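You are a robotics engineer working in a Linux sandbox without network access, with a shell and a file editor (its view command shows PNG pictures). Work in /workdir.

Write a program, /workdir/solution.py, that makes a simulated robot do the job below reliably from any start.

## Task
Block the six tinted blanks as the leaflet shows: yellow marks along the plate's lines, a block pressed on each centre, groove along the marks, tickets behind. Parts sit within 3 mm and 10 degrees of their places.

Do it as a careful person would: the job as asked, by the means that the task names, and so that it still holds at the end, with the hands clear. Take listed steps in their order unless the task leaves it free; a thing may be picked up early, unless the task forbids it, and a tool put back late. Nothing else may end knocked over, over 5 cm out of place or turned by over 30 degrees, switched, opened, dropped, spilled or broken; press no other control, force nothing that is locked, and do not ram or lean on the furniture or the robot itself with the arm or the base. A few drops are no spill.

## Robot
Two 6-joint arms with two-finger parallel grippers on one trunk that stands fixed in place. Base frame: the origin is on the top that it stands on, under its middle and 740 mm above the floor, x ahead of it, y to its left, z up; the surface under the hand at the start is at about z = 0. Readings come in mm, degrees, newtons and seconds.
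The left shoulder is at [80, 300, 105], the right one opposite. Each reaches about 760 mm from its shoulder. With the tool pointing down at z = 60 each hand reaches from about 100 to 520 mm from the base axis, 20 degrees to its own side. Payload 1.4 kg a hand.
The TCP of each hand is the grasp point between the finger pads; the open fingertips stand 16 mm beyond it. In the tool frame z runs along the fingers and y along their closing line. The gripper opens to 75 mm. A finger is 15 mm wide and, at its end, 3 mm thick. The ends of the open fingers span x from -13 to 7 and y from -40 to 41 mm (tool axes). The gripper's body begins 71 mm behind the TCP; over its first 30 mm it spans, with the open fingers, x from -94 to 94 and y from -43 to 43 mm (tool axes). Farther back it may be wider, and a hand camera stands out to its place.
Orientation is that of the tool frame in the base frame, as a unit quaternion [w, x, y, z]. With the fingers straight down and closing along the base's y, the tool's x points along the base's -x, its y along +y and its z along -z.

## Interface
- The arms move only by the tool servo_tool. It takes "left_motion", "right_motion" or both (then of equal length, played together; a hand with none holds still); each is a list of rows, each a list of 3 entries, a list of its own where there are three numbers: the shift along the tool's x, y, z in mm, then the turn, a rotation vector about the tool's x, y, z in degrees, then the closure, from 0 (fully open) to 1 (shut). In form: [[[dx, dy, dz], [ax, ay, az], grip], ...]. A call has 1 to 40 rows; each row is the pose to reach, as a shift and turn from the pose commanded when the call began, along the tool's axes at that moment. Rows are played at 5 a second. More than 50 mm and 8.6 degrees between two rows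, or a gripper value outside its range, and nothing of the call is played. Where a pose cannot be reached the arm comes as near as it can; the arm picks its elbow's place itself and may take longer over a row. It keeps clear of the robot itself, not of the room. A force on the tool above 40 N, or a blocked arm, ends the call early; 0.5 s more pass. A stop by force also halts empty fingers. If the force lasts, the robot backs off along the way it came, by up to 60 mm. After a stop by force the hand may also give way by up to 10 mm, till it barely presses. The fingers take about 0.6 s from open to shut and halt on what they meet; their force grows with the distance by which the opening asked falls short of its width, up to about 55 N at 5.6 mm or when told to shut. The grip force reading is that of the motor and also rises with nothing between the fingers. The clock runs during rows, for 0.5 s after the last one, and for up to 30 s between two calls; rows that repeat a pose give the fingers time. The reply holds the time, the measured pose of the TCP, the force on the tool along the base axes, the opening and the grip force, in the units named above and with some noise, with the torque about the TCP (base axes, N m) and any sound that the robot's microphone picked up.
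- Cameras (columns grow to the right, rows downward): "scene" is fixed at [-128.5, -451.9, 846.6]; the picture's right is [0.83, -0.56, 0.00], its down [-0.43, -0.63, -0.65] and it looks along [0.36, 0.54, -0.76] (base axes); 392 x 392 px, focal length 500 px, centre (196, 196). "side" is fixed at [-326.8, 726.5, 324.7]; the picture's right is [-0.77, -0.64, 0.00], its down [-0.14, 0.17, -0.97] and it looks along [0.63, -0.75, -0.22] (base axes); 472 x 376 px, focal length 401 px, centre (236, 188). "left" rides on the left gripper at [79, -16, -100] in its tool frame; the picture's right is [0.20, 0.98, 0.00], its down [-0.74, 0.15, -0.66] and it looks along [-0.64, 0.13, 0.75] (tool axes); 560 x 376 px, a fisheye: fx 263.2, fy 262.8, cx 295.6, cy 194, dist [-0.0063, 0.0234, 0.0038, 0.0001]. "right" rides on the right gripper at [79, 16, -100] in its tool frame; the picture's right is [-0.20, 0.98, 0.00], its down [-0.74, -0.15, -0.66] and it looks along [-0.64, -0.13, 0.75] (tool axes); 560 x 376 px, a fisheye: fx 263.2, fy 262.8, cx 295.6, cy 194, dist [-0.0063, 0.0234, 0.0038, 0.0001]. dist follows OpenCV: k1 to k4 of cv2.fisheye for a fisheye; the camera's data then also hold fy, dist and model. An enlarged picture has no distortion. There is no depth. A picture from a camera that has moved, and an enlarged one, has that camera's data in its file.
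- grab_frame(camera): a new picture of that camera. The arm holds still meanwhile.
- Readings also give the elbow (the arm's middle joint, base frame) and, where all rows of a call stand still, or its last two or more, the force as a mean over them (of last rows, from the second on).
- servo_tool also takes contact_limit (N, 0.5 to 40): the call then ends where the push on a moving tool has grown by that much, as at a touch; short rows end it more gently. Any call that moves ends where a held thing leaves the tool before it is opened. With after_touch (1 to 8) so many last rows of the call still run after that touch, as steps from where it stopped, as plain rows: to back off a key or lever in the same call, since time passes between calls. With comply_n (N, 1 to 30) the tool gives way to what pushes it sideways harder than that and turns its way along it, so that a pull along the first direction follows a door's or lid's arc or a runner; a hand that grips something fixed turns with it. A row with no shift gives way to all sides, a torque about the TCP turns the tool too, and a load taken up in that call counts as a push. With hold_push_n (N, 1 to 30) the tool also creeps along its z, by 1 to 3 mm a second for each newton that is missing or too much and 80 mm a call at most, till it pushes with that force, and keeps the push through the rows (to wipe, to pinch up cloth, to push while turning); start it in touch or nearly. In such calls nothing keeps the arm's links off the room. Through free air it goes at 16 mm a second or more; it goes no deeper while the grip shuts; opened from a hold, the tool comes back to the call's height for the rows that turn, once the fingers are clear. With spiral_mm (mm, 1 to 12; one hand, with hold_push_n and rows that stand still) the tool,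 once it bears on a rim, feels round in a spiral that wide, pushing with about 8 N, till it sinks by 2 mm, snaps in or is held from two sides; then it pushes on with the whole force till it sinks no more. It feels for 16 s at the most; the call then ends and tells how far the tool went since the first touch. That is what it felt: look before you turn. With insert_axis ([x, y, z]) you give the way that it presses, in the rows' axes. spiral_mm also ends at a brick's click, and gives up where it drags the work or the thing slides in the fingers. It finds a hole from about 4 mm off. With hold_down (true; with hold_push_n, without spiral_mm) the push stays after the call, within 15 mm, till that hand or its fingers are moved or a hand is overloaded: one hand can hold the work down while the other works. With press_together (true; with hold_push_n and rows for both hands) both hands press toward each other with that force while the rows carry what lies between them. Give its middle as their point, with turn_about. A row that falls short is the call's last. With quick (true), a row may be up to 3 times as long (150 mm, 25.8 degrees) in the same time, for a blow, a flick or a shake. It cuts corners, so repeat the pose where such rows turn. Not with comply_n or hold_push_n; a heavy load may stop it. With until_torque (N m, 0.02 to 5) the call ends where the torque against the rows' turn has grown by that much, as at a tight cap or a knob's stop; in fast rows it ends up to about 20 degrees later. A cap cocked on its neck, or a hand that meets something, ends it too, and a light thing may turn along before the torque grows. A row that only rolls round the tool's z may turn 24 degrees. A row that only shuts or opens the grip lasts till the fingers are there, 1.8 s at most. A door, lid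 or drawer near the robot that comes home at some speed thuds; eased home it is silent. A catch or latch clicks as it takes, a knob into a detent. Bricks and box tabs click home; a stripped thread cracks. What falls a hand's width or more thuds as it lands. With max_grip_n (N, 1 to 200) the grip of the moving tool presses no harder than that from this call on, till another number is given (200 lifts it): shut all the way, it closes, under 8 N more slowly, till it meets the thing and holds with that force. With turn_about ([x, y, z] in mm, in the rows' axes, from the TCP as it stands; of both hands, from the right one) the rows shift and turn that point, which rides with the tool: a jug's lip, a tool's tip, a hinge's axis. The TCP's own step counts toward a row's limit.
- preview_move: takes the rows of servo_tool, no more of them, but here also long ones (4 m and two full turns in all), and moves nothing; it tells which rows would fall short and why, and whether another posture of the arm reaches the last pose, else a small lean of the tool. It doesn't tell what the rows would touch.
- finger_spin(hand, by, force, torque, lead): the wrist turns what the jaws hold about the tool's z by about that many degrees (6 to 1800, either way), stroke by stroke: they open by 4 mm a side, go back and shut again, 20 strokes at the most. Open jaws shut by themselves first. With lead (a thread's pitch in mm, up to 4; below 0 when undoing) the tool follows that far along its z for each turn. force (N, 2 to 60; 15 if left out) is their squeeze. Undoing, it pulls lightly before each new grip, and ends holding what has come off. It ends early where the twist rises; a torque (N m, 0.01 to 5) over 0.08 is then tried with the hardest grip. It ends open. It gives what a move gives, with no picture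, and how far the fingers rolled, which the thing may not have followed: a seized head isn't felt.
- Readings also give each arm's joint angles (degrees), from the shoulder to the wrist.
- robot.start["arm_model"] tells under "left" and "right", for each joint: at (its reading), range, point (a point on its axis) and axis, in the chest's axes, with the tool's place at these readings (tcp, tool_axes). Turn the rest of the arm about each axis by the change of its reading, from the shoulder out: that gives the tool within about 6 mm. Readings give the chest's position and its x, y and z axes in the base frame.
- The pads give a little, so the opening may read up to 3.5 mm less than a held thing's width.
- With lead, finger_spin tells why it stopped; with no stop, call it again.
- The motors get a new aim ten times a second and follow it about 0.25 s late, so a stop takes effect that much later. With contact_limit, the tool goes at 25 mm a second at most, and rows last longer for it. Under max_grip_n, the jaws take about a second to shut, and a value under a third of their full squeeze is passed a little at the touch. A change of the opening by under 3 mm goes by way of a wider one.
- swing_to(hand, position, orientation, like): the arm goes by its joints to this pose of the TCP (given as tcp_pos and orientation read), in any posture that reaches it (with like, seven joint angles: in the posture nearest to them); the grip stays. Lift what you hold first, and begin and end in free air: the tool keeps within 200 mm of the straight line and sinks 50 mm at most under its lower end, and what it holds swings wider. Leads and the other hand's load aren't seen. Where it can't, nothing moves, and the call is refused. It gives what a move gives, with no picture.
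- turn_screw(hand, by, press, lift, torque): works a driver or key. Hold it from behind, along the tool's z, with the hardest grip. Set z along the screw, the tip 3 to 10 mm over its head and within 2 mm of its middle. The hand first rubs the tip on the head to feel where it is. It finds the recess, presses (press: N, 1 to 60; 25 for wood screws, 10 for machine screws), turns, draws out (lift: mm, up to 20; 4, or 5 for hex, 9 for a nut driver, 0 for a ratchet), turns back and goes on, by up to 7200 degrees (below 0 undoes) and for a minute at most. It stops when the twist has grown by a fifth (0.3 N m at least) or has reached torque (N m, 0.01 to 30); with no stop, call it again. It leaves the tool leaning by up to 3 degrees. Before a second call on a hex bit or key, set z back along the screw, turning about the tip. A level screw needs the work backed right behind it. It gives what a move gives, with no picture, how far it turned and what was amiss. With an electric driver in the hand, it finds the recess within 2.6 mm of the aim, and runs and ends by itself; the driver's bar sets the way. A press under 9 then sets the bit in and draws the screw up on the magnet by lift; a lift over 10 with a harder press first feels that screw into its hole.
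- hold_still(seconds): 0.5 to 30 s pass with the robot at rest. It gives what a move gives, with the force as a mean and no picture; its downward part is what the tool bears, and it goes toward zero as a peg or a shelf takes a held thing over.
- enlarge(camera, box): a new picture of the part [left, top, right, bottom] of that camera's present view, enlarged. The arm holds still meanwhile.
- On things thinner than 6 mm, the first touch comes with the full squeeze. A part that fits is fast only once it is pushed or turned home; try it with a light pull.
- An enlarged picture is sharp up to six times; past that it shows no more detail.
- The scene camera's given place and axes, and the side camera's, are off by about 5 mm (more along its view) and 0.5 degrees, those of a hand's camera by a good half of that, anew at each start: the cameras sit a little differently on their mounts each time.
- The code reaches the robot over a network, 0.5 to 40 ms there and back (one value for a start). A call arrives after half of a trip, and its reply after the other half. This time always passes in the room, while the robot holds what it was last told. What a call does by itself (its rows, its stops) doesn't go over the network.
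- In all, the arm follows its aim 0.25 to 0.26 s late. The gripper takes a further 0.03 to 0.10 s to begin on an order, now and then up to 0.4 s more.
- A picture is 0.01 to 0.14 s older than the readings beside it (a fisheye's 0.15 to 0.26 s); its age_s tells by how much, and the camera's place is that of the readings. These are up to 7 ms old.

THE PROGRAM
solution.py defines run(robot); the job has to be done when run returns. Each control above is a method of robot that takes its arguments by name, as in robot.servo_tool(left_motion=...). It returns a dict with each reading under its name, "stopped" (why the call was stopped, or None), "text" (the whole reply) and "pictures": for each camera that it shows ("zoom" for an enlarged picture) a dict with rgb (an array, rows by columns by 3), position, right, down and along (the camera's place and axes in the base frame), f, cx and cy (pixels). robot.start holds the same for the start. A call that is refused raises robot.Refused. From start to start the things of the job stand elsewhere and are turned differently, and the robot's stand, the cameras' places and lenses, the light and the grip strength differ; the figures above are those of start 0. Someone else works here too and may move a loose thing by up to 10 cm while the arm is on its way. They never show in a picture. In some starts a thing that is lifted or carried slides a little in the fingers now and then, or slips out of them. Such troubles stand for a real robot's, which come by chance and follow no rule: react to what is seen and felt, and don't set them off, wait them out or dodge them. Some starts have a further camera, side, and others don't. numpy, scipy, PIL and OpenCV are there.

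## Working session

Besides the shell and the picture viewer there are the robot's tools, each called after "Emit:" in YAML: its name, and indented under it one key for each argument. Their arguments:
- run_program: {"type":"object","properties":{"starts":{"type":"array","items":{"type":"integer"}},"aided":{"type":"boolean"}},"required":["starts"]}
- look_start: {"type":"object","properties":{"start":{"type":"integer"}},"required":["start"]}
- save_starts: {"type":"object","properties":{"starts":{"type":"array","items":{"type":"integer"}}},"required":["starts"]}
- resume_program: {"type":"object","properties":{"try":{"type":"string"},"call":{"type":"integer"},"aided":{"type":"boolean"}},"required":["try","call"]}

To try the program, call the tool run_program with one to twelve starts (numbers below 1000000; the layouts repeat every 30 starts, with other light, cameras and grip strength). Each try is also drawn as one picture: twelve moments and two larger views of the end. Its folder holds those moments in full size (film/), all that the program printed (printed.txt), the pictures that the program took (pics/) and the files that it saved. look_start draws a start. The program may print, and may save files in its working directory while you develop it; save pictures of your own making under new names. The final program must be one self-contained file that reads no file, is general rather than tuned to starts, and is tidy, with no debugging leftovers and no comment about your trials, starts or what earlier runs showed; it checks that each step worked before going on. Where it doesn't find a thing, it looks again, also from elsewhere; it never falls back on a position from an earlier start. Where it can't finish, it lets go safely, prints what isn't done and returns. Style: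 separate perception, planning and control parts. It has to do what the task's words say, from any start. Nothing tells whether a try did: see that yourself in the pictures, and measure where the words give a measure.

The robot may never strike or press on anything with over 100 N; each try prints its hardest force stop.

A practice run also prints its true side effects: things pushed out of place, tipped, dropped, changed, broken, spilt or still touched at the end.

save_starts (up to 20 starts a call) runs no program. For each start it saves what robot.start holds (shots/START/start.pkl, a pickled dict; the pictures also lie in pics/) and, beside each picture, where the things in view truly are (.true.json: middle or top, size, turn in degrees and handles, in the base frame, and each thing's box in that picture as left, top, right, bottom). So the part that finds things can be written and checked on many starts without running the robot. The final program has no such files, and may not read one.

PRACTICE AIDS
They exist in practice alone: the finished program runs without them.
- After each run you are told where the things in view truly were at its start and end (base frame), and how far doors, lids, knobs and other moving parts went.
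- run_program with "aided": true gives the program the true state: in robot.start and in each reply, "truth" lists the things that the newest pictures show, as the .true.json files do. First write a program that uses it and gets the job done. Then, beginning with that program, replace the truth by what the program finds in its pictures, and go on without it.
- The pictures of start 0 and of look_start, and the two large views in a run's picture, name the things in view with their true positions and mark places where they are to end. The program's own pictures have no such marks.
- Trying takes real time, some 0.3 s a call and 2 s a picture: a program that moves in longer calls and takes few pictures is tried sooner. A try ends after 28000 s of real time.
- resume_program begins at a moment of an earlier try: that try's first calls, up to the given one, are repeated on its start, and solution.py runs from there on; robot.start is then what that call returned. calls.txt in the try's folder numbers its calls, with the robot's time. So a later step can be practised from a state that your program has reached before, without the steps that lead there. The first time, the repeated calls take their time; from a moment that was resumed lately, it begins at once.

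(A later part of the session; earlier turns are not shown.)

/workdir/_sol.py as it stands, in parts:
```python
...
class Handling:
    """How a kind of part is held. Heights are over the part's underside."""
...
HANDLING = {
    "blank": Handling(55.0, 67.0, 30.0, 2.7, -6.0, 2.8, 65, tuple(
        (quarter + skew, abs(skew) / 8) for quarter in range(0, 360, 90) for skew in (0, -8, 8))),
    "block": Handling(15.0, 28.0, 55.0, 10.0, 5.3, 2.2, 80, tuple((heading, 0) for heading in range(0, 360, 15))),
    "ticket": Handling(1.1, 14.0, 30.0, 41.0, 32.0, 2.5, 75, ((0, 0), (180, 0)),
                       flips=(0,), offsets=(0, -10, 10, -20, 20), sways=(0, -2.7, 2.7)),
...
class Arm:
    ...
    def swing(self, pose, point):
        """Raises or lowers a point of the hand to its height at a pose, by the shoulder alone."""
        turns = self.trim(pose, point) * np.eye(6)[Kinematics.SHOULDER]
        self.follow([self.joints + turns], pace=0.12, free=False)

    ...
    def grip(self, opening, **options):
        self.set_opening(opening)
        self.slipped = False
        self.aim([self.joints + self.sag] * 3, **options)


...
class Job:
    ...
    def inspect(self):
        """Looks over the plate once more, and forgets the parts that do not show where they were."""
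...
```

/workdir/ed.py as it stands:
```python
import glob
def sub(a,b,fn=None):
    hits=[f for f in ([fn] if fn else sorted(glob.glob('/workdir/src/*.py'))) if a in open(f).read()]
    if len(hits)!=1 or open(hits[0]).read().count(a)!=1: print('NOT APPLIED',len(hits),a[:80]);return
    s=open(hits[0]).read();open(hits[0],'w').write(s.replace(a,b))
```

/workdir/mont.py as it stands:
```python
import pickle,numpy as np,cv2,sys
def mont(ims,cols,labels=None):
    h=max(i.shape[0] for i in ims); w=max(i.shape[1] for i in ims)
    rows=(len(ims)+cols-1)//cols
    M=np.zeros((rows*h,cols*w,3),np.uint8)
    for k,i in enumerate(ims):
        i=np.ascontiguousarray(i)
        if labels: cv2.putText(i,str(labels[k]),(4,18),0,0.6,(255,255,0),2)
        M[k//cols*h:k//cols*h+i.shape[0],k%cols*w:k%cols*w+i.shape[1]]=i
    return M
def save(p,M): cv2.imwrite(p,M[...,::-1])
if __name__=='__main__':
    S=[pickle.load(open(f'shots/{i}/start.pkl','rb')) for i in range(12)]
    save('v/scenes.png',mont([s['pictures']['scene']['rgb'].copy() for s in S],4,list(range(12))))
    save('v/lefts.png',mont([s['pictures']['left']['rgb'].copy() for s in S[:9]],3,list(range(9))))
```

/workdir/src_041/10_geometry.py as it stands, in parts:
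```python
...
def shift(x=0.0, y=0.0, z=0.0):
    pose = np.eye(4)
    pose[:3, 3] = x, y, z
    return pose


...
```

```bash
cd /workdir; cat src/22_models.py; cat jd.py; cat at2.py; cat devlog.py; cat devwrap.py
```

```text
@dataclass
class Model:
    edges: Edges
    solids: list
    slab: list = field(default_factory=list)      # more of its body, which hides nothing

    @property
    def middle(self):
        return self.slab[0].wire.mean(axis=0)


COLUMNS = {"grey": 80.0, "brown": 0.0, "green": -80.0}     # the plate's y for each tint
ROWS = {"red": -40.0, "blue": 40.0}                        # the plate's x for each block colour
PLATE_OUTLINE = (-85.0, 114.8), (-125.0, 125.0)
PLATE_TOP, PLATE_SEAT_TOP, PIN_TOP, SLOT_TOP = 10.0, 22.0, 28.0, 23.0
SEAT_RADIUS, PIN_OFFSET, SLOT_X, SLOT_DEPTH = 18.55, 21.3, 100.0, SLOT_TOP - PLATE_TOP
BOARD_OUTLINE, LINER = ((-124.5, 144.8), (-31.7, 99.7)), ((-120.0, 10.0), (55.9, 98.2))
BOARD_TOP, LINER_TOP, BOARD_SEAT_TOP, HOLDER_TOP = 7.6, 9.4, 20.0, 21.0
BOARD_SEATS, BOARD_HOLDERS, HOLDER_Y = (-85.0, 0.0, 85.0), (31.3, 101.5, 136.5), 65.0
BLANK_RADIUS, BLANK_RIM, BLANK_TOP = 27.6, 5.0, 8.0
MARK_TOP, MARK_WIDTH, DOT_RADIUS, DOT_X = 8.35, 1.5, 2.2, 20.1
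FLANGE, PAD, FLANGE_TOP = (12.5, 9.47), 0.6, 2.85
HUB_RADIUS, BLOCK_TOP, GROOVE_HALF, GROOVE_FLOOR = 7.47, 13.85, 1.42, 11.25
TICKET_HALF, TICKET_HEIGHT, TICKET_THICKNESS = 30.0, 50.0, 1.1
TICKET_TINT = [(x, 0, z) for x in range(-24, 25, 4) for z in (20, 24, 48)] + [
    (x, 0, z) for x in (-28.2, 28.2) for z in range(28, 47, 3)]          # points on its tinted card
TICKET_LABEL = [(x, 0, z) for x in range(-22, 23, 4) for z in (30, 43)]  # and on its pale label
BLANK_TINT = [(x, y, BLANK_TOP - 1) for x in range(-18, 19, 4) for y in (-17, -13, 13, 17)]
FINGER_END = 16.0
DOWN = np.diag([-1.0, 1.0, -1.0, 1.0])                     # fingers down, closing along y


def mirrored(model):
    flip = np.diag([1.0, -1.0, 1.0, 1.0])
    return Model(model.edges.at(flip), [solid.at(flip) for solid in model.solids],
                 [solid.at(flip) for solid in model.slab])


def plate_model():
    """The plate about the middle of its six seats, x away from the robot."""
    edges = [Edges.rectangle(*PLATE_OUTLINE, PLATE_TOP, 5, HIGHER)]
    solids = []
    for x, y in itertools.product(ROWS.values(), COLUMNS.values()):
        edges.append(Edges.rim((x, y, PLATE_SEAT_TOP), SEAT_RADIUS, 16, EITHER))
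        solids.append(Solid.drum(x, y, SEAT_RADIUS, (PLATE_TOP, PLATE_SEAT_TOP)))
        for dx, dy in itertools.product((-PIN_OFFSET, PIN_OFFSET), repeat=2):
            solids.append(Solid.drum(x + dx, y + dy, 2.5, (PLATE_TOP, PIN_TOP), sides=4))
    for x in ROWS.values():
        edges.append(Edges.stripe((x, -122, PLATE_TOP), (x, 122, PLATE_TOP), 3, 0.8))
    letters = [((22, 43.8), (33, 43.8)), ((19.7, 34), (19.7, 41)),
               ((-60, 44.66), (-50, 44.66)), ((-48, 38), (-48, 42))]
    for (a, b), y in itertools.product(letters, (0, -80)):
        edges.append(Edges.stripe((*a, PLATE_TOP), (*b, PLATE_TOP), 2, 2.5).at(shift(y=y)))
    for y in COLUMNS.values():
        edges.append(Edges.stripe((SLOT_X, y - 29, SLOT_TOP), (SLOT_X, y + 29, SLOT_TOP), 4, 2.3))
        solids.append(Solid.box((SLOT_X - 5, SLOT_X + 5), (y - 35, y + 35), (PLATE_TOP, SLOT_TOP)))
    leaflet = Solid.hull([(x, y, z) for x, z in ((190, 0), (340, 265), (400, 0), (400, 265))
                          for y in (-350, 350)])
    return Model(Edges.join(edges), solids + [leaflet], [Solid.box(*PLATE_OUTLINE, (0, PLATE_TOP))])


def board_model(holders):
    """The left board about its middle seat, y away from the plate."""
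    edges = [Edges.rectangle(*BOARD_OUTLINE, BOARD_TOP, 5, EITHER),
             Edges.rectangle(*LINER, LINER_TOP, 4, HIGHER, channel=YELLOW)]
    edges += [Edges.rim((x, 0, BOARD_SEAT_TOP), SEAT_RADIUS, 16, EITHER) for x in BOARD_SEATS]
    solids = [Solid.drum(x, 0, SEAT_RADIUS, (BOARD_TOP, BOARD_SEAT_TOP)) for x in BOARD_SEATS]
    solids += [Solid.box((x - 5, x + 5), (HOLDER_Y - 35, HOLDER_Y + 35), (BOARD_TOP, HOLDER_TOP))
               for x in holders]
    slabs = [Solid.box(*BOARD_OUTLINE, (0, BOARD_TOP)), Solid.box(*LINER, (0, LINER_TOP))]
    return Model(Edges.join(edges), solids, slabs)


def blank_model():
    """A blank about the middle of its underside, x along the yellow marks."""
    def dome(x):
        return x, 0, MARK_TOP - (BLANK_TOP - BLANK_RIM) * (x / BLANK_RADIUS) ** 2

    edges = [Edges.rim((0, 0, 0), BLANK_RADIUS, 60, LOWER, end=-Z),
             Edges.rim((0, 0, BLANK_RIM), BLANK_RADIUS, 60, LOWER, end=Z)]
    edges += [Edges.stripe(dome(side * 4), dome(side * 16), 1.0, MARK_WIDTH, HIGHER, channel=YELLOW)
              for side in (-1, 1)]
    edges += [Edges.rim(dome(x), DOT_RADIUS, 6, HIGHER, channel=YELLOW) for x in (-DOT_X, 0, DOT_X)]
    return Model(Edges.join(edges), [Solid.drum(0, 0, BLANK_RADIUS, (0, BLANK_RIM))],
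                 [Solid.drum(0, 0, 12, (0, BLANK_TOP), sides=8)])


def block_model(channel):
    """A block about the middle of its pad, x along the groove."""
    edges = [Edges.rim((0, 0, PAD), FLANGE, 64, HIGHER, end=-Z, channel=channel),
             Edges.rim((0, 0, FLANGE_TOP), FLANGE, 64, HIGHER, end=Z, channel=channel)]
    top = Edges.rim((0, 0, BLOCK_TOP), HUB_RADIUS, 56, HIGHER, end=Z, channel=channel)
    edges.append(top[np.abs(top.point[:, 1]) > GROOVE_HALF + 0.3])
    for angle in range(0, 360, 10):
        side = Edges.line((HUB_RADIUS, 0, FLANGE_TOP + 4), (HUB_RADIUS, 0, GROOVE_FLOOR), 1.2, -X, HIGHER,
                          channel=channel, faces=(turn(Z, -5)[:3, 0], turn(Z, 5)[:3, 0]), clear=25)
        edges.append(side.at(turn(Z, angle)))
    solids = [Solid.drum(0, 0, FLANGE, (PAD, FLANGE_TOP)),
              Solid.drum(0, 0, HUB_RADIUS, (FLANGE_TOP, GROOVE_FLOOR))]
    arc = np.radians(np.linspace(-78, 78, 7))
    for s in (1, -1):
        edges += [Edges.line((-6, s * GROOVE_HALF, z), (6, s * GROOVE_HALF, z), 2, s * Y, HIGHER, channel=channel)
                  for z in (GROOVE_FLOOR, BLOCK_TOP)]
        solids.append(Solid.hull([(HUB_RADIUS * np.sin(a), s * HUB_RADIUS * np.cos(a), z)
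                                  for a in arc for z in (GROOVE_FLOOR - 2, BLOCK_TOP)]))
    return Model(Edges.join(edges), solids)


def ticket_model():
    """A ticket about the middle of its lower edge, x along that edge."""
    half = np.array([TICKET_HALF, TICKET_THICKNESS / 2, TICKET_HEIGHT / 2])
    edges = []
    for run, one, other in ((X, Y, Z), (Y, Z, X), (Z, X, Y)):
        for a, b in itertools.product((one, -one), (other, -other)):
            middle = (a + b + Z) * half
            edges.append(Edges.line(middle - run * half, middle + run * half, min(2.0, run @ half / 2),
                                    -(a + b) * half, EITHER, faces=(a, b)))
    label = Edges.rectangle((-26.65, 26.65), (27.6, 46.0), 0, 2.5, HIGHER).at(turn(X, 90))
    label.faces[:] = (0, 1, -0.08), (0, -1, -0.08)         # it does not show from near edge-on
    edges += [label.at(shift(y=side * half[1])) for side in (1, -1)]
    return Model(Edges.join(edges), [Solid.box(*zip((Z - 1) * half, (Z + 1) * half))])


@lru_cache(maxsize=None)
def hand_solids(opening):
    """The fingers at this opening and the gripper's body, in the tool frame."""
    levels = [(FINGER_END, -5, 3), (-12, -29, 7.5), (-71, -85, 31)]      # z, back's x, thickness
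    fingers = [Solid.hull([(x, side * (opening / 2 + y), z) for z, back, thick in levels[k:k + 2]
                           for x, y in ((7, 0), (7, thick), (back, 0), (back, 3))])
               for k in (0, 1) for side in (1, -1)]
    return fingers + [Solid.box((-94, 10), (-94, 94), (-101, -71))]


def finger_edges(opening, side):
    """The outline of the open fingers as their camera sees it; side is 1 for the left hand."""
    edges = []
    for s in (1, -1):
        def outline(a, b, share, inward):
            a, b = (np.array([x, s * (opening / 2 + y), z]) for x, y, z in (a, b))
            edges.append(Edges.line(a + share[0] * (b - a), a + share[1] * (b - a), 2, inward, LOWER))

        outline((7.1, 2.35, 16), (7.1, 7.48, -12.35), (0.12, 0.9), -s * Y)
        outline((7.1, 7.48, -12.35), (7.1, 22.47, -48), (0.08, 0.8), -s * Y)
        outline((-2.18, -0.55, 16), (-37.77, 1.34, -22), (0.1, 0.9), X + s * Y)
    return Edges.join(edges)


FIXTURES = {"plate": plate_model(), "left board": board_model(BOARD_HOLDERS),
            "right board": mirrored(board_model(()))}
ROBOT_FOOT = Solid.drum(0, 0, 38, (0, 150))
CAMERA_BRACKET = Solid.box((10, 94), (-43, 43), (-125, -71))
BLANK, TICKET = blank_model(), ticket_model()
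BLOCKS = {"red": block_model(RED), "blue": block_model(BLUE)}
BLOCKED_BLANK = Model(BLANK.edges, BLANK.solids + [solid.at(shift(z=BLANK_TOP)) for solid in BLOCKS["red"].solids])
# jd.py prefixes : how each block moved between the last look and the look after release, in the hand's frame
import sys,glob,pickle,re
from dev import *
rows=[]
vec=lambda k,l:np.array(re.search(k+r'\[(.*?)\]',l)[1].split(),float)
for p in sys.argv[1:]:
  for d in sorted(glob.glob(f'/workdir/runs/{p}*')):
    try: S,C=pickle.load(open(d+'/rec.pkl','rb'));L=open(d+'/log.txt').read().split('\n')
    except Exception: continue
    for j,l in enumerate(L):
        if l.startswith('PICK'): pick=l;kind='first';held=None;hand=None
        if 'BOND' in l: kind='reseat' if 'fast' in l else 'again'
        if 'block' in l and 'hand[' in l: hand=vec('hand',l)
        if 'held[' in l: held=vec('held',l)
        if 'miss[' in l: miss=vec('miss',l)
        m=re.match(r'  #(\d+) push 24',l)
        if m: i=int(m[1])
        if 'block' in l and 'AT[' in l and held is not None:
            s='left' if 'left_motion' in C[i-1][1] else 'right';k=i
            while C[k-1][1][s+'_motion'][0][2]==C[i-1][1][s+'_motion'][0][2]: k+=1
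            R=lambda n:C[n-1][2]
            H=readpose(R(k),s);at=vec('AT',l)
            # goal x is the plate's +-y; the sign is lost, so only magnitudes along the hand's axes count
            w=np.array([-at[1],at[0],0]);y=unit(H[:3,1]*(1,1,0));x=np.cross(y,Z)
            dz=[R(n)[s+'_tcp_pos'][2]-R(k-1)[s+'_tcp_pos'][2] for n in(k,k+1)]
            rows.append((np.hypot(*at[:2]),d[14:17]+'_'+d[23:],i,kind,abs(w@x),abs(w@y),held[2],hand[2],round(abs(np.degrees(np.arcsin(y[0])))),miss[3:5],R(k-1)[s+'_contact_force'][2],R(k)[s+'_grip_width'],R(k+1)[s+'_grip_width'],dz,re.search(r'lean (-?\d+)',pick)[1]))
rows.sort(key=lambda r:-r[0])
for r in rows[:18]: print('%.1f %s #%d %-6s x %.1f y %.1f held %.1f handz %.1f ang %2d tilt %s Fz %.1f w %.1f %.1f dz %s lean %s'%(*r[:13],np.round(r[13],1),r[14]))
for k in('first','again'):
    v=np.array([(r[6],r[7],r[10],r[11]) for r in rows if r[3]==k]);print(k,len(v),v.mean(0).round(2),v.std(0).round(2))
import sys,glob,re,numpy as np
out=[]
for p in sys.argv[1:]:
  for d in sorted(glob.glob(f'runs/{p}*')):
    try: L=open(d+'/log.txt').read().split('\n')
    except Exception: continue
    for j,l in enumerate(L):
        if l.startswith('PICK'): kind='first';lean=re.search(r'lean (-?\d+)',l)[1];side=l.split()[4]
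        if 'BOND' in l: kind='reseat' if 'fast' in l else 'again'
        if 'miss[' in l: miss=np.array(re.search(r'miss\[(.*?)\]',l)[1].split(),float)
        if 'block' in l and 'AT[' in l:
            at=np.array(re.search(r'AT\[(.*?)\]',l)[1].split(),float);out.append((kind,np.hypot(*at[:2]),abs((at[2]-miss[5]+90)%180-90),d[5:8]+'_'+d[14:],l.split()[0],lean,side))
for k in('first','again','reseat'):
    r=[o for o in out if o[0]==k]
    if not r: continue
    v=np.array([o[1:3] for o in r]);print(k,len(r),np.percentile(v,[50,90,97,100],axis=0).round(1).T.tolist())
    for o in sorted(r,key=lambda o:-max(o[1],o[2]/2))[:9]: print('   %.1f %.1f'%o[1:3],*o[3:])


# ---- development log
_LOG=[]
def _tilt(p): return np.degrees(np.arccos(np.clip(p[2,2],-1,1)))
def _f(v,n=1): return '['+' '.join(f'{x:.{n}f}' for x in np.ravel(v))+']'
def _log(*a): _LOG.append(' '.join(map(str,a)))
def _wrap(cls,name,after=None,before=None):
    f=getattr(cls,name)
    def g(self,*a,**k):
        if before: before(self,*a,**k)
        try: r=f(self,*a,**k)
        except Setback as e:
            if not getattr(e,'seen',0): _log(f'!! setback #{_ncall()}',e); e.seen=1
            raise
        if after: after(self,r,*a,**k)
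        return r
    setattr(cls,name,g)
_G={'goal':None,'fit':None,'al':'','grip':None}
def _ncall():
    r=_G['robot']; return len(r.calls) if 'calls' in r.__dict__ else r.i
_wrap(Eyes,'__init__',lambda s,r,robot,sc:_G.update(robot=robot))
_wrap(Tracer,'polish',lambda s,r,*a:_G.update(fit=r))
_wrap(View,'trace',lambda s,r,*a:_G.update(share=r[1],best=max(_G.get('best',0),r[1])))
_wrap(Scene,'_trace_fixtures',lambda s,r,*a:_G['tf'].append(r[0].share if r[1] else 9))
_wrap(Scene,'align',lambda s,r,arm,p,*a:_G.update(al=f"al {max(_G['tf']):.2f}") or (r or _log(f'  #{_ncall()} align failed',_G['al'])),lambda *a:_G.update(tf=[]))
_wrap(Job,'review',None,lambda s,p:_log(f'!! REVIEW #{_ncall()}',[x.name for x in p]))
_wrap(Scene,'anchor',lambda s,r,n,pl,*a:_log('anchor',f'#{_ncall()}',n,r,_G['al'],_f(pl,0),_f(s.state[s.SLOTS[n]])))
def _meas(s,r,v,part):
    P=s.scene.pose(part);t=f"   #{_ncall()} {_G['al']} {part.kind} {_G['best']:.2f}"+(f" d{_f(_G['fit'].state)}" if np.abs(_G['fit'].state[:3]).max()>1.5 or not r else "")
    try:
        if part.support in s.scene.arms and _G['goal']:
            a=s.scene.arms[part.support];t+=f" miss{_f(untwist(inverse(_G['goal']())@P))} F{_f(a.force,0)}"
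        elif part.support in s.scene.arms: t+=f" w{s.scene.arms[part.support].opening} held{_f(carry(part.local,(0,0,HANDLING[part.kind].contact)))}"
        elif _G['grip'] is not None:
            a=_G['arm'];t+=f" hand{_f(np.r_[(a.pose-P@_G['grip'])[:3,3],untwist(inverse(P@_G['grip'])@a.pose)[3:]])}"
        elif part is not _G.get('part') and _G['goal']:
            if r and np.abs(_G['fit'].state[:3]).max()<1.5 and _G['share']>.7: return
        elif _G['goal']: t+=f" AT{_f(untwist(inverse(_G['goal']())@P)[[0,1,5]])}"
    except Exception as e: t+=repr(e)
    _log(t)
_wrap(Eyes,'measure',_meas,lambda *a:_G.update(best=0))
_wrap(Eyes,'identify',lambda s,r,v,a,k,c,m,g:_log('  id',f'#{_ncall()}',k,_f(g[0][:3,3],0),f"{s.scene.parts[-1].colour} {s.scene.parts[-1].redness:.2f}" if r else 'NO',f"{_G['best']:.2f}"),lambda *a:_G.update(best=0))
_wrap(Eyes,'calibrate',lambda s,r,a,p:_log('cal',a.side,a.calibrated,_f(_G['fit'].state),f"{_G['fit'].share:.2f}"))
_wrap(Handler,'pick',lambda s,r,p,pl,*b:_G.update(grip=None),lambda s,p,pl,*b:(_G.update(goal=None,grip=pl.grip,arm=pl.arm,part=p),_log(f"PICK #{_ncall()}",p,pl.arm.side,f"lean {180-_tilt(pl.grip):.0f} cost {pl.cost:.1f}",_f(s.scene.pose(p)[:3,3],0),'sag',_f(pl.arm.sag),'fr',_f(pl.arm.friction))))
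_wrap(Arm,'poise',lambda s,r,*a:_log('    poise',_f(s.joints,0)))
_wrap(Handler,'leave',lambda s,r,*a:_G.update(goal=None))
_wrap(Handler,'place',None,lambda s,a,g,*b:_G.update(goal=g,grip=None))
_wrap(Arm,'aim')
_wrap(Eyes,'follow')
_wrap(Arm,'push',lambda s,r,f,*a,**k:f and _log(f'  #{_ncall()} push',round(f),_f(s.force)))
def _nb(s,p,pt,w,*h): _G['nb']=(_ncall(),s.misaim(p,pt))
_wrap(Arm,'nudge',lambda s,r,p,pt,w,*h:_log(f"    nudge {_ncall()-_G['nb'][0]}x",_f(_G['nb'][1][3:]),'->',_f(s.misaim(p,pt)[3:])),_nb)
_wrap(Handler,'put_back',None,lambda s,a,o:_log(f'PUT BACK #{_ncall()}'))
_wrap(Job,'inspect',None,lambda s:(_G.update(goal=None,grip=None),_log(f'INSPECT #{_ncall()}')))
_wrap(Job,'take_stock',None,lambda s,*h:(_G.update(goal=None,grip=None),s.scene.missing() and _log(f'STOCK #{_ncall()}',s.scene.missing(),_f(h,0))))
_wrap(Job,'finish',lambda s,r:_log('END',f'#{_ncall()}',[p.name for st in s.steps for p in st if not s.holder(p)],*[f"\n  {p} {p.support} {_f(np.r_[p.local[:3,3],yaw_of(p.local)])}" for p in s.scene.parts]))
for _n in ('pick','place','steer','insert','press'): _wrap(Handler,_n)
_wrap(Eyes,'look')
def _so(s,p,pt): _G['so']=(carry(s.pose,pt)-carry(p,pt))[2]
_wrap(Arm,'swing_on',lambda s,r,p,pt:_log(f"    on {_G['so']:.1f} -> {(carry(s.pose,pt)-carry(p,pt))[2]:.1f}"),_so)
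_wrap(Arm,'has_room',lambda s,r,p:r or _log(f'!! TIGHT #{_ncall()}',s.side,_f(p[:3,3],0)))
_wrap(Arm,'meets_robot',lambda s,r,p:r[0] and _log(f'!! MEETS #{_ncall()}',s.side,r,_f(s.forward(p[-1])[:3,3],0)))
_wrap(Arm,'moor',None,lambda s:s.adrift and _log(f'!! MOOR #{_ncall()}',s.side))
_wrap(Eyes,'still_there',lambda s,r,a,p:_log(f'!! BOND #{_ncall()}','LOOSE' if r else 'fast',p,f"{_G['best']:.2f}"))


# ---- development wrapper
import pickle as _pk, traceback as _tb, time as _tm
def _pack(r):
    if not isinstance(r,dict): return r
    r=dict(r)
    if r.get('pictures'): r['pictures']={k:{**p,'rgb':None} for k,p in r['pictures'].items()}
    return r
class _Rec:
    def __init__(s, robot):
        s._r=robot; s.start=robot.start; s.Refused=robot.Refused; s.calls=[]; s.notes=[]
    def __getattr__(s, name):
        f=getattr(s._r,name)
        def g(**kw):
            try: r=f(**kw)
            except s.Refused as e:
                s.calls.append((name,kw,('refused',str(e)))); raise
            s.calls.append((name,kw,_pack(r))); return r
        return g
_run=run
def run(robot):
    np.set_printoptions(precision=2,suppress=True,linewidth=200)
    rec=_Rec(robot)
    try: _run(rec)
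    except Exception: print(_tb.format_exc()[-1200:])
    open("log.txt","w").write("\n".join(_LOG)+"\n")
    _pk.dump((_pack(robot.start),rec.calls),open('rec.pkl','wb'))
```

```bash
cd /workdir; cat src/36_eyes.py; python3 jd.py 03 04 2>&1 | tail -40
```

```text
KNOWN_SHARE, NEW_SHARE = 0.54, 0.68       # of its edges that a known part, and a new one, has to show

# How far a part may be from where it is thought to be, along and about its own axes.
STANDING_SPREADS = {"blank": (3, 3, 0.6, 0.5, 0.5, 8), "block": (3, 3, 0.6, 3, 3, 8),
                    "ticket": (1.5, 1, 1.5, 2, 0.5, 1)}
HELD_SPREADS = {"blank": [(3, 3, 3, 3, 3, 3), (6, 6, 6, 8, 8, 8)],
                "block": [(5, 5, 5, 3, 3, 3), (7, 7, 7, 8, 8, 8)],
                "ticket": [(1.8, 0.5, 1.5, 0.8, 3, 0.8), (4, 0.5, 4, 0.8, 4, 0.8), (6, 1, 6, 2, 9, 2)]}
TICKET_STANDS = ([("left board", flat(x, HOLDER_Y, -90, BOARD_TOP)) for x in BOARD_HOLDERS]
                 + [("plate", flat(SLOT_X, y, -90, PLATE_TOP)) for y in COLUMNS.values()])


def between_pads(local, kind, contact):
    """A part's pose in the hand, once the pads have centred it and squared its sides."""
    if kind == "ticket":
        spin = Rotation.align_vectors([Y * np.sign(local[1, 1])], [local[:3, 1]])[0]
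    else:
        spin = Rotation.align_vectors([local[:3, 2] * (1, 0, 1)], [local[:3, 2]])[0]
    squared = twist(np.r_[carry(local, contact * Z) * (1, 0, 1), 0, 0, 0])
    squared[:3, :3] = spin.as_matrix() @ local[:3, :3]
    return squared @ shift(z=-contact)


def near_face(view, pose):
    """The pose of a ticket's face toward the camera, or None where it is seen nearly edge-on."""
    toward = unit(carry(inverse(pose), view.eye) - 30 * Z)[1]
    return pose @ shift(y=np.sign(toward) * TICKET_THICKNESS / 2) if abs(toward) > 0.17 else None


def trace_ticket(view, stand, part=None):
    """The upright pose and the redness of a ticket that leans in a slot; None where unknown.

    Its redness counts only where its face shows, with the label paler than the card.
    """
    pose = best_trace(view, TICKET, [stand @ turn(X, lean) for lean in (0, -3.5, 3.5)],
                      STANDING_SPREADS["ticket"], part)
    if pose is None:
        return None, None
    face = near_face(view, pose)
    if face is None:
        return stand, None
    card, label = (view.colours(carry(face, points), part) for points in (TICKET_TINT, TICKET_LABEL))
    if min(len(card), len(label)) < 10 or shade(label[len(label) // 4]) - shade(card[3 * len(card) // 4]) < 0.2:
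        return stand, None
    rise = (inverse(stand) @ pose)[2, 3]
    return stand @ shift(z=rise * (abs(rise) > 3)), redness_of(card)


def trace_standing(view, kind, model, guesses, part=None):
    """The level pose and the redness of a part at about one of the guesses; None where unknown."""
    if kind == "ticket":
        return trace_ticket(view, guesses[0], part)
    pose = best_trace(view, model, guesses, STANDING_SPREADS[kind], part)
    if pose is None:
        return None, None
    level = flat(*pose[:2, 3], yaw_of(pose), guesses[0][2, 3])
    return level, redness_of(view.colours(carry(level, BLANK_TINT), part)) if kind == "blank" else 0.0


def trace_held(view, part, hand):
    """The pose of a part between the fingers, or None.

    It may have slid, so a wider search counts too, where it does clearly better.
    """
    local = between_pads(part.local, "ticket", TICKET_HEIGHT - 9) if part.kind == "ticket" else part.local
    best, needed = None, KNOWN_SHARE
    for spread in HELD_SPREADS[part.kind]:
        pose, share = view.trace(part.model, hand @ local, spread, part)
        if share > needed:
            best, needed = pose, share + 0.05
    return best


class Eyes:
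    """Takes the pictures and keeps the scene up to date with them."""

    def __init__(self, robot, scene):
        self.robot, self.scene = robot, scene

    def fixed_view(self, camera):
        picture = Picture(self.robot.grab_frame(camera=camera)["pictures"][camera])
        return View(picture, picture.pose, [])

    def grab(self, arm):
        picture = Picture(self.robot.grab_frame(camera=arm.side)["pictures"][arm.side])
        if not arm.calibrated and not arm.load and arm.opening > 60:
            self.calibrate(arm, picture)
        return picture

    def zoom(self, view, arm, points):
        """A closer view of these points, taken from where the view was."""
        wide, pixels = view.picture, view.pixels(points)
        size = np.array([wide.width, wide.height])
        half = np.clip(np.ptp(pixels, axis=0).max() / 2 + 16, 45, size.min() / 2)
        middle = np.clip((pixels.min(axis=0) + pixels.max(axis=0)) / 2, half, size - half)
        box = np.r_[middle - half, middle + half].round().astype(int).tolist()
        close = Picture(self.robot.enlarge(camera=arm.side, box=box)["pictures"]["zoom"], wide.tone)
        return View(close, view.pose @ inverse(wide.pose) @ close.pose, view.solids)

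    def calibrate(self, arm, picture):
        """Finds how the camera sits on its hand, by the outline of the open fingers."""
        def mount(state):
            return shift(*state[:3]) @ arm.mount @ twist(np.r_[0, 0, 0, state[3:]])

        edges = finger_edges(arm.opening, arm.sign)
        close = self.zoom(View(picture, arm.mount, []), arm, edges.point).picture
        fit = Tracer(close, lambda state: edges.at(inverse(mount(state))), np.zeros(6),
                     np.diag(np.square([3.5] * 3 + [0.3] * 3))).fit()
        if fit.share > 0.7:
            arm.mount, arm.calibrated = mount(fit.state), True

    def find_fixture(self, arm, name, centre):
        """Makes out a fixture where it is known to be, or else near a point. Tells whether it did."""
        picture = self.grab(arm)
        if name in self.scene.fixtures and self.scene.align(arm, picture, name):
            return True
        match, place = spot_fixture(self.scene.view(arm, picture), name, centre)
        return match > 0.2 and self.scene.anchor(name, place, arm, picture)

    def look(self, arm):
        """A view by a hand's camera, with the hand's true pose brought up to date."""
        for _ in range(2):
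            picture = self.grab(arm)
            if self.scene.align(arm, picture):
                return self.scene.view(arm, picture)
        raise Setback(f"the {arm.side} camera cannot make out the plate or a board")

    def close_on(self, view, arm, parts):
        points = [carry(self.scene.pose(part), part.model.edges.point) for part in parts]
        return self.zoom(view, arm, np.concatenate(points))

    def follow(self, arm, *parts):
        """Looks, and measures anew these parts, held or standing. Each has to be near its place."""
        parts, view = [part for part in parts if part], self.look(arm)
        close = self.close_on(view, arm, parts)
        for part in parts:
            if not self.measure(close, part):
                raise Setback(f"the {part} is not where it was", part)

    def still_there(self, arm, part):
        return self.measure(self.close_on(self.look(arm), arm, [part]), part)

    def measure(self, view, part):
        """Traces a known part anew. Tells whether it shows about where it was."""
        if part.support in self.scene.arms:
            pose = trace_held(view, part, self.scene.frame(part.support))
        else:
            pose, _ = trace_standing(view, part.kind, part.model, [self.scene.pose(part)], part)
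        if pose is not None:
            self.scene.put(part, pose, part.support)
        return pose is not None

    def discover(self, view, arm, centre, half):
        """Adds to the scene the parts that stand within half of a point and are not yet known."""
        searches = [("blank", None, BLANK, darkness, BLANK_RADIUS, BLANK_RIM)]
        searches += [("block", colour, model, block_colour(colour), 11, 7) for colour, model in BLOCKS.items()]
        for kind, colour, model, measure, radius, height in searches:
            for spot in spot_discs(view, centre, half, 22, measure, radius):
                for point in self.footings(view, np.r_[spot, 22], height):
                    if self.is_known(kind, point):
                        break
                    guesses = [flat(*point[:2], yaw, point[2]) for yaw in range(0, 180, 20)]
                    if self.identify(view, arm, kind, colour, model, guesses):
                        break
        for name, local in TICKET_STANDS:
            if name in self.scene.fixtures:
                pose = self.scene.frame(name) @ local
                shows = view.sees(carry(pose, [(x, 0, 45) for x in (-25, 0, 25)]), only=self.scene.arms)
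                if distance(pose, shift(*centre)) < half and shows.all() and near_face(view, pose) is not None:
                    if not self.is_known("ticket", pose[:3, 3]):
                        self.identify(view, arm, "ticket", None, TICKET, [pose])

    def footings(self, view, spot, height):
        """Where a part could stand that shows at a spot, this high over its underside."""
        levels = np.arange(31.0, -1, -0.5)
        shares = (levels + height - view.eye[2]) / (spot[2] - view.eye[2])
        points = view.eye[:2] + shares[:, None] * (spot - view.eye)[:2]
        floors = self.scene.floors(points)
        return np.c_[points, floors][(floors >= levels) & (floors < levels + 0.5)]

    def is_known(self, kind, point):
        """Whether a known part stands so near a point that no other of its kind could be there."""
        within = {"blank": 45, "block": 17, "ticket": 15}[kind]
        return any(distance(self.scene.pose(part), shift(*point)) < within for part in self.scene.all_of(kind))

    def identify(self, view, arm, kind, colour, model, guesses):
        """Looks closely at a place, and adds the part if it is there."""
        close = self.zoom(view, arm, carry(guesses[0], model.edges.point))
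        pose, redness = trace_standing(close, kind, model, guesses)
        if pose is None and kind == "blank":
            pose, redness = trace_standing(close, kind, BLOCKED_BLANK, guesses)
        if redness is None or self.is_known(kind, pose[:3, 3]):
            return False
        part = Part(kind, colour, model, "plate", pose, redness)
        self.scene.put(part, pose)
        self.scene.add_part(part)
        view.solids += [(part, solid.at(pose)) for solid in model.solids]
        return True
7.1 047_420 #563 first  x 2.1 y 6.8 held 10.4 handz -0.6 ang 28 tilt [-0.5  0.7] Fz 2.9 w 17.5 27.5 dz [-0.3 -0.3] lean 0
5.7 043_405 #934 again  x 0.0 y 5.7 held 9.6 handz -1.3 ang 33 tilt [-0.5  1. ] Fz 1.9 w 17.4 27.5 dz [0.2 0.3] lean 0
5.2 047_413 #270 first  x 0.9 y 5.1 held 10.9 handz -0.0 ang  1 tilt [-0.8  0. ] Fz 1.6 w 17.5 28.6 dz [0. 0.] lean 0
5.1 043_409 #592 again  x 0.3 y 5.1 held 9.1 handz -0.1 ang 28 tilt [-1.2 -0.5] Fz 2.2 w 20.3 28.3 dz [0.4 0.5] lean 0
4.6 047_423 #493 first  x 3.1 y 3.4 held 10.3 handz -0.3 ang 30 tilt [0.7 1. ] Fz 2.1 w 17.6 27.4 dz [0.4 0.5] lean 0
4.6 043_410 #763 again  x 1.5 y 4.3 held 9.7 handz -2.2 ang 28 tilt [-0.8  0.5] Fz 3.4 w 17.5 27.6 dz [0.4 0.4] lean 0
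4.4 043_405 #785 again  x 0.0 y 4.4 held 9.0 handz -1.8 ang 28 tilt [-0.7 -0.2] Fz 1.5 w 17.4 27.5 dz [0.2 0.2] lean 0
4.0 043_409 #869 reseat x 2.6 y 3.0 held 9.8 handz -2.1 ang 45 tilt [ 0.1 -1.4] Fz 0.5 w 17.5 27.5 dz [0.1 0.2] lean 0
3.5 047_423 #319 first  x 3.1 y 1.8 held 10.5 handz -1.1 ang 59 tilt [0.1 0. ] Fz 2.7 w 17.6 28.5 dz [0.1 0.2] lean 0
3.5 043_411 #739 again  x 0.5 y 3.5 held 10.2 handz -1.1 ang 28 tilt [-0.6  0.2] Fz 2.5 w 17.6 27.5 dz [-0.3 -0.3] lean 0
3.4 041_372 #509 first  x 0.9 y 3.3 held 12.4 handz -0.4 ang 46 tilt [-0.2 -0.9] Fz 2.0 w 17.3 28.5 dz [-0.7 -0.7] lean 20
3.3 047_413 #356 first  x 0.5 y 3.3 held 12.2 handz 0.7 ang 89 tilt [ 0.8 -0.8] Fz 2.0 w 17.5 28.6 dz [0.1 0.1] lean 0
3.1 038_305 #446 first  x 2.7 y 1.7 held 15.3 handz -1.1 ang 89 tilt [-0.7 -0.9] Fz 2.8 w 17.3 27.5 dz [-0.5 -0.4] lean 25
3.0 038_305 #446 first  x 2.9 y 0.8 held 13.3 handz -0.3 ang 89 tilt [-1.5 -1.2] Fz 2.8 w 17.3 27.5 dz [-0.5 -0.4] lean 25
3.0 043_410 #523 reseat x 1.2 y 2.7 held 10.0 handz -0.1 ang 27 tilt [ 0.3 -0.1] Fz 4.8 w 17.5 28.3 dz [0.6 0.7] lean 0
3.0 043_400 #526 reseat x 1.0 y 2.8 held 11.4 handz -0.9 ang 89 tilt [-2.2  0.4] Fz 2.2 w 17.5 27.5 dz [0.1 0.2] lean 0
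2.9 047_419 #423 first  x 2.3 y 1.8 held 11.4 handz 0.6 ang 77 tilt [-0.1  0.9] Fz 0.4 w 17.4 28.3 dz [0. 0.] lean 0
2.9 047_421 #399 first  x 1.8 y 2.3 held 10.5 handz -0.3 ang 32 tilt [-0.3 -0.2] Fz 3.0 w 17.6 28.5 dz [0.2 0.2] lean 0
first 509 [11.53  0.05  1.83 17.48] [1.16 0.87 1.02 0.11]
again 45 [10.59 -0.48  2.28 17.56] [0.9  0.77 0.67 0.42]
```

```bash
cd /workdir; cat x13.py; cat pu.py; python3 pu.py 047 | cut -c1-200 | tail -90
```

```text
def _truth(robot,side,xy):
    r=robot.grab_frame(camera=side)
    t=r.get('truth') or []
    t=t.get('things',t) if isinstance(t,dict) else t
    return ' | '.join(sorted(' '.join(map(str,(x['name'][0],*[int(v) for v in x.get('centre')],x.get('tilt'),int(x.get('yaw'))))) for x in t if x.get('centre') and np.hypot(x['centre'][0]-xy[0],x['centre'][1]-xy[1])<25))
_wd=Handler.withdraw
def _withdraw(arm,part):
    if part.kind!='block' or part.support!='plate': return _wd(arm,part)
    arm.grip(HANDLING['block'].opening);robot=arm.robot;xy=arm.scene.pose(part)[:2,3]
    a=_truth(robot,arm.side,xy)
    r=robot.servo_tool(**{arm.side+'_motion':[[[0,18*f,0],[0,0,0],arm.closure] for f in (*np.linspace(.15,1,10),1)]})
    b=_truth(robot,arm.side,xy)
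    r=robot.servo_tool(**{arm.side+'_motion':[[[0,-18*f,0],[0,0,0],arm.closure] for f in (.25,.5,.75,1,1)]});arm.note(r)
    _log('!! PUSH',a,'||',b,'||',_truth(robot,arm.side,xy))
    arm.move(shift(z=HOVER) @ arm.pose, pace=0.5)
Handler.withdraw=staticmethod(_withdraw)
_open=Job.open_places
Job.open_places=lambda s,step:[] if step is s.steps[3] else [p for p in _open(s,step) if not p.pressed]
Job.inspect=lambda s:None
import sys,glob,re,numpy as np
n=0
for d in sorted(glob.glob(f'runs/{sys.argv[1]}*')):
    for l in open(d+'/log.txt'):
        if not l.startswith('!! PUSH'): continue
        try: S=[[np.array(t.split()[1:],float) for t in s.split('|')] for s in l[8:].split('||')];rel=[s[0]-s[1] for s in S]
        except Exception: print(d[-3:],'??',l.strip()); continue
        n+=1
        moved=np.linalg.norm((rel[2]-rel[0])[:2])
        if moved>1.5 or S[1][1][3]<2 or S[0][0][3]!=5: print(d[-3:],'%.1f'%moved,l[8:].strip())
print(n)
412 0.0 e 392 86 36 5 -91 | t 392 85 26 0 -90 || e 393 87 37 6 -89 | t 393 87 26 1 -88 || e 393 87 36 5 -90 | t 393 86 26 0 -89
412 0.0 e 392 166 36 5 90 | t 392 166 26 0 -90 || e 393 167 36 5 91 | t 393 167 26 1 -89 || e 393 167 36 5 91 | t 393 167 26 0 -89
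412 1.0 e 393 6 36 5 -91 | t 393 5 26 0 -90 || e 393 5 36 5 -91 | t 392 4 26 0 -90 || e 393 5 36 5 -91 | t 392 4 26 0 -90
413 4.0 e 262 216 36 5 -90 | t 262 215 26 0 -90 || e 263 221 36 5 -86 | t 263 216 26 0 -87 || e 263 221 36 5 -86 | t 263 216 26 0 -87
413 0.0 e 341 215 36 5 -90 | t 342 215 26 0 -90 || e 342 217 36 5 -89 | t 343 217 26 1 -89 || e 342 217 36 5 -89 | t 343 217 26 0 -89
414 1.0 e 392 -45 36 5 -90 | t 392 -45 26 0 -90 || e 394 -43 37 5 -92 | t 394 -44 26 1 -92 || e 393 -44 36 5 -92 | t 393 -45 26 0 -91
417 2.8 e 313 -1 37 2 91 | t 312 5 26 0 -90 || e 312 1 37 4 91 | t 312 6 26 0 -89 || e 312 2 37 5 91 | t 313 6 26 0 -89
417 0.0 e 393 5 36 5 90 | t 393 5 26 0 -90 || e 392 4 37 4 90 | t 392 4 26 1 -90 || e 392 4 36 5 91 | t 392 4 26 0 -90
418 0.0 e 312 116 36 5 -90 | t 312 115 26 0 -90 || e 314 117 36 5 -91 | t 314 116 26 1 -90 || e 314 117 36 5 -91 | t 314 116 26 0 -90
418 0.0 e 392 115 36 5 -90 | t 393 114 26 0 -90 || e 391 116 36 5 -89 | t 391 115 26 0 -89 || e 391 116 36 5 -90 | t 392 115 26 0 -90
418 0.0 e 392 36 36 5 -90 | t 393 36 26 0 -90 || e 394 35 36 4 -88 | t 395 35 26 1 -89 || e 394 35 36 5 -89 | t 395 35 26 0 -89
419 0.0 e 393 7 36 5 89 | t 393 5 26 0 -91 || e 392 6 36 4 89 | t 392 4 26 0 -90 || e 392 6 36 5 90 | t 392 4 26 0 -90
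420 0.0 e 313 167 36 5 -91 | t 312 166 26 0 -91 || e 314 167 37 5 -91 | t 313 166 26 1 -91 || e 314 167 36 5 -91 | t 313 166 26 0 -91
420 1.0 e 392 165 36 5 90 | t 393 165 26 0 -90 || e 392 166 36 5 91 | t 393 167 26 0 -89 || e 392 166 36 5 91 | t 393 167 26 0 -89
420 6.1 e 392 5 36 5 90 | t 392 6 26 0 90 || e 389 -5 36 5 100 | t 392 5 26 0 90 || e 391 -2 36 5 100 | t 392 5 26 0 90
421 1.0 e 261 115 36 5 89 | t 262 115 26 0 -90 || e 262 117 36 5 88 | t 263 117 26 1 -91 || e 262 117 36 5 88 | t 263 116 26 0 -91
421 1.0 e 263 34 36 5 -90 | t 263 34 26 0 90 || e 265 35 37 5 -92 | t 265 35 26 1 88 || e 264 35 36 5 -92 | t 265 35 26 0 88
421 1.0 e 342 117 36 5 -90 | t 343 116 26 0 -90 || e 342 117 36 6 -90 | t 342 116 26 1 -90 || e 342 117 36 5 -90 | t 342 116 26 0 -90
422 0.0 e 392 266 36 5 -90 | t 393 264 26 0 -90 || e 394 265 37 3 -92 | t 394 264 26 1 -91 || e 393 266 36 5 -92 | t 394 264 26 0 -91
422 0.0 e 393 186 36 5 -90 | t 392 185 26 0 90 || e 395 184 37 6 -90 | t 394 184 26 1 90 || e 394 185 36 5 -90 | t 393 184 26 0 90
423 0.0 e 312 165 36 5 -90 | t 313 165 26 0 -90 || e 313 166 36 5 -91 | t 314 166 26 0 -91 || e 313 166 36 5 -91 | t 314 166 26 0 -90
423 1.0 e 393 166 36 5 -90 | t 393 165 26 0 -90 || e 395 166 36 5 -89 | t 395 165 26 1 -89 || e 394 166 36 5 -89 | t 395 165 26 0 -89
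423 2.2 e 394 4 36 5 90 | t 394 5 26 0 91 || e 390 -5 36 5 102 | t 393 3 26 0 91 || e 394 0 36 5 102 | t 393 3 26 0 91
72
```

```bash
cd /workdir; cp -r src src_043; python3 - <<'E'
from ed import sub
import inspect; print(inspect.getsource(sub))
E
cat build.sh; cat smoke.py; cat sm.py; cat ends2.py
```

```text
def sub(a,b,fn=None):
    hits=[f for f in ([fn] if fn else sorted(glob.glob('/workdir/src/*.py'))) if a in open(f).read()]
    if len(hits)!=1 or open(hits[0]).read().count(a)!=1: print('NOT APPLIED',len(hits),a[:80]);return
    s=open(hits[0]).read();open(hits[0],'w').write(s.replace(a,b))

#!/bin/bash
cd /workdir; cat src/*.py $1 devlog.py devwrap.py > solution.py; python3 -c "import ast;ast.parse(open('solution.py').read())"; python3 lint.py
# replays a recorded run against the current source + log, until the calls diverge
import sys,types,traceback
from dev import Replay,End,source
m=types.ModuleType('cur');sys.modules['cur']=m;exec(compile(source()+open('devlog.py').read(),'solution.py','exec'),m.__dict__)
R=Replay(sys.argv[1])
try: m.run(R)
except End as e: print('diverged',e)
except Exception: print(traceback.format_exc()[-900:])
open('v/log.txt','w').write('\n'.join(m._LOG)+'\n')
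print('\n'.join(m._LOG[-int(sys.argv[2]) if len(sys.argv)>2 else -8:]))
# sm.py prefix : one summary per run
import glob,re,sys,numpy as np
for d in sorted(glob.glob(f'/workdir/runs/{sys.argv[1]}*')):
    try: L=open(d+'/log.txt').read().split('\n')
    except OSError: continue
    at={'blank':[],'block':[]};sh={}
    for l in L:
        m=re.search(r'al ([\d.]+) (blank|block|ticket) ([\d.]+)',l)
        if m:
            sh.setdefault('al',[]).append(float(m[1]));sh.setdefault(m[2],[]).append(float(m[3]))
            a=re.search(r'AT\[(.*?)\]',l)
            if a and m[2] in at: v=list(map(float,a[1].split()));at[m[2]].append(f'{np.hypot(*v[:2]):.1f}')
    taps=sum(int(m[1]) for l in L if (m:=re.search(r'nudge (\d+)x',l)))
    print(d.split('/')[-1],'taps',taps,'min',*[f'{k} {min(v):.2f}' for k,v in sh.items()],'| blank',*at['blank'],'| block',*at['block'])
    for l in L:
        if l.startswith(('!!','STOCK','PUT')) or 'failed' in l or ' False' in l: print('    ',l[:150])
# ends2.py prefix : the hand camera's last view but one of each run (the look over the plate's middle column)
import cv2,glob,sys,numpy as np
from mont import mont,save
ims=[];L=[]
for d in sorted(glob.glob(f'runs/{sys.argv[1]}*')):
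    fs=sorted([f for f in glob.glob(d+'/pics/*.png') if f.endswith(('left.png','right.png'))],key=lambda f:int(f.split('/')[-1].split('_')[0]))
    im=cv2.imread(fs[-2])[...,::-1][:260,100:480][::-1,::-1].astype(np.float32)
    im=(255*np.clip(im/np.percentile(im,97),0,1)**.8).astype(np.uint8)
    ims.append(cv2.resize(im,None,fx=1.2,fy=1.2,interpolation=cv2.INTER_CUBIC));L.append(d.split('start')[-1])
save('v/ends.png',mont(ims,3,L))
```

```bash
cd /workdir; python3 - <<'E'
from ed import sub
sub('Handling(15.0, 28.0, 55.0, 10.0, 5.3, 2.2, 80','Handling(15.0, 28.0, 55.0, 10.4, 6.2, 2.2, 80')
sub('''            arm.grip(HANDLING["block"].width + 2.5)        # it settles on the dome between the pads
''','''            arm.grip(HANDLING["block"].width + 2.5)        # it settles on the dome between the pads
            arm.swing(shift(z=3) @ arm.pose, (0, 0, 0))    # opening tips must not drag its flange
''')
E
grep -n "def carry" -A4 src/10_geometry.py; ./build.sh; ls runs | tail -3; python3 smoke.py 041_start372 6
```

```text
64:def carry(pose, points):
65-    return np.asarray(points, float) @ pose[:3, :3].T + pose[:3, 3]
66-
67-
68-def unit(vectors):
unused globals [] unused methods []
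047_start421
047_start422
047_start423
diverged (292, 'servo_tool')
   #280 al 0.80 block 1.00 miss[-2.9 -1.2 13.5 -1.7 1.8 -0.2] F[-2 1 -1]
    nudge 1x [-0.3 0.9 0.1] -> [-0.4 0.2 0.1]
   #283 al 0.83 block 1.00 miss[-1.5 -2.7 13.6 -1.9 1.4 -0.2] F[-1 2 -2]
   #286 al 0.82 block 1.00 miss[-0.1 -0.4 2.8 -0.3 0.2 -0.3] F[-1 2 -1]
    on 5.8 -> 2.6
  #288 push 24 [1.6 -0.9 21.7]
```

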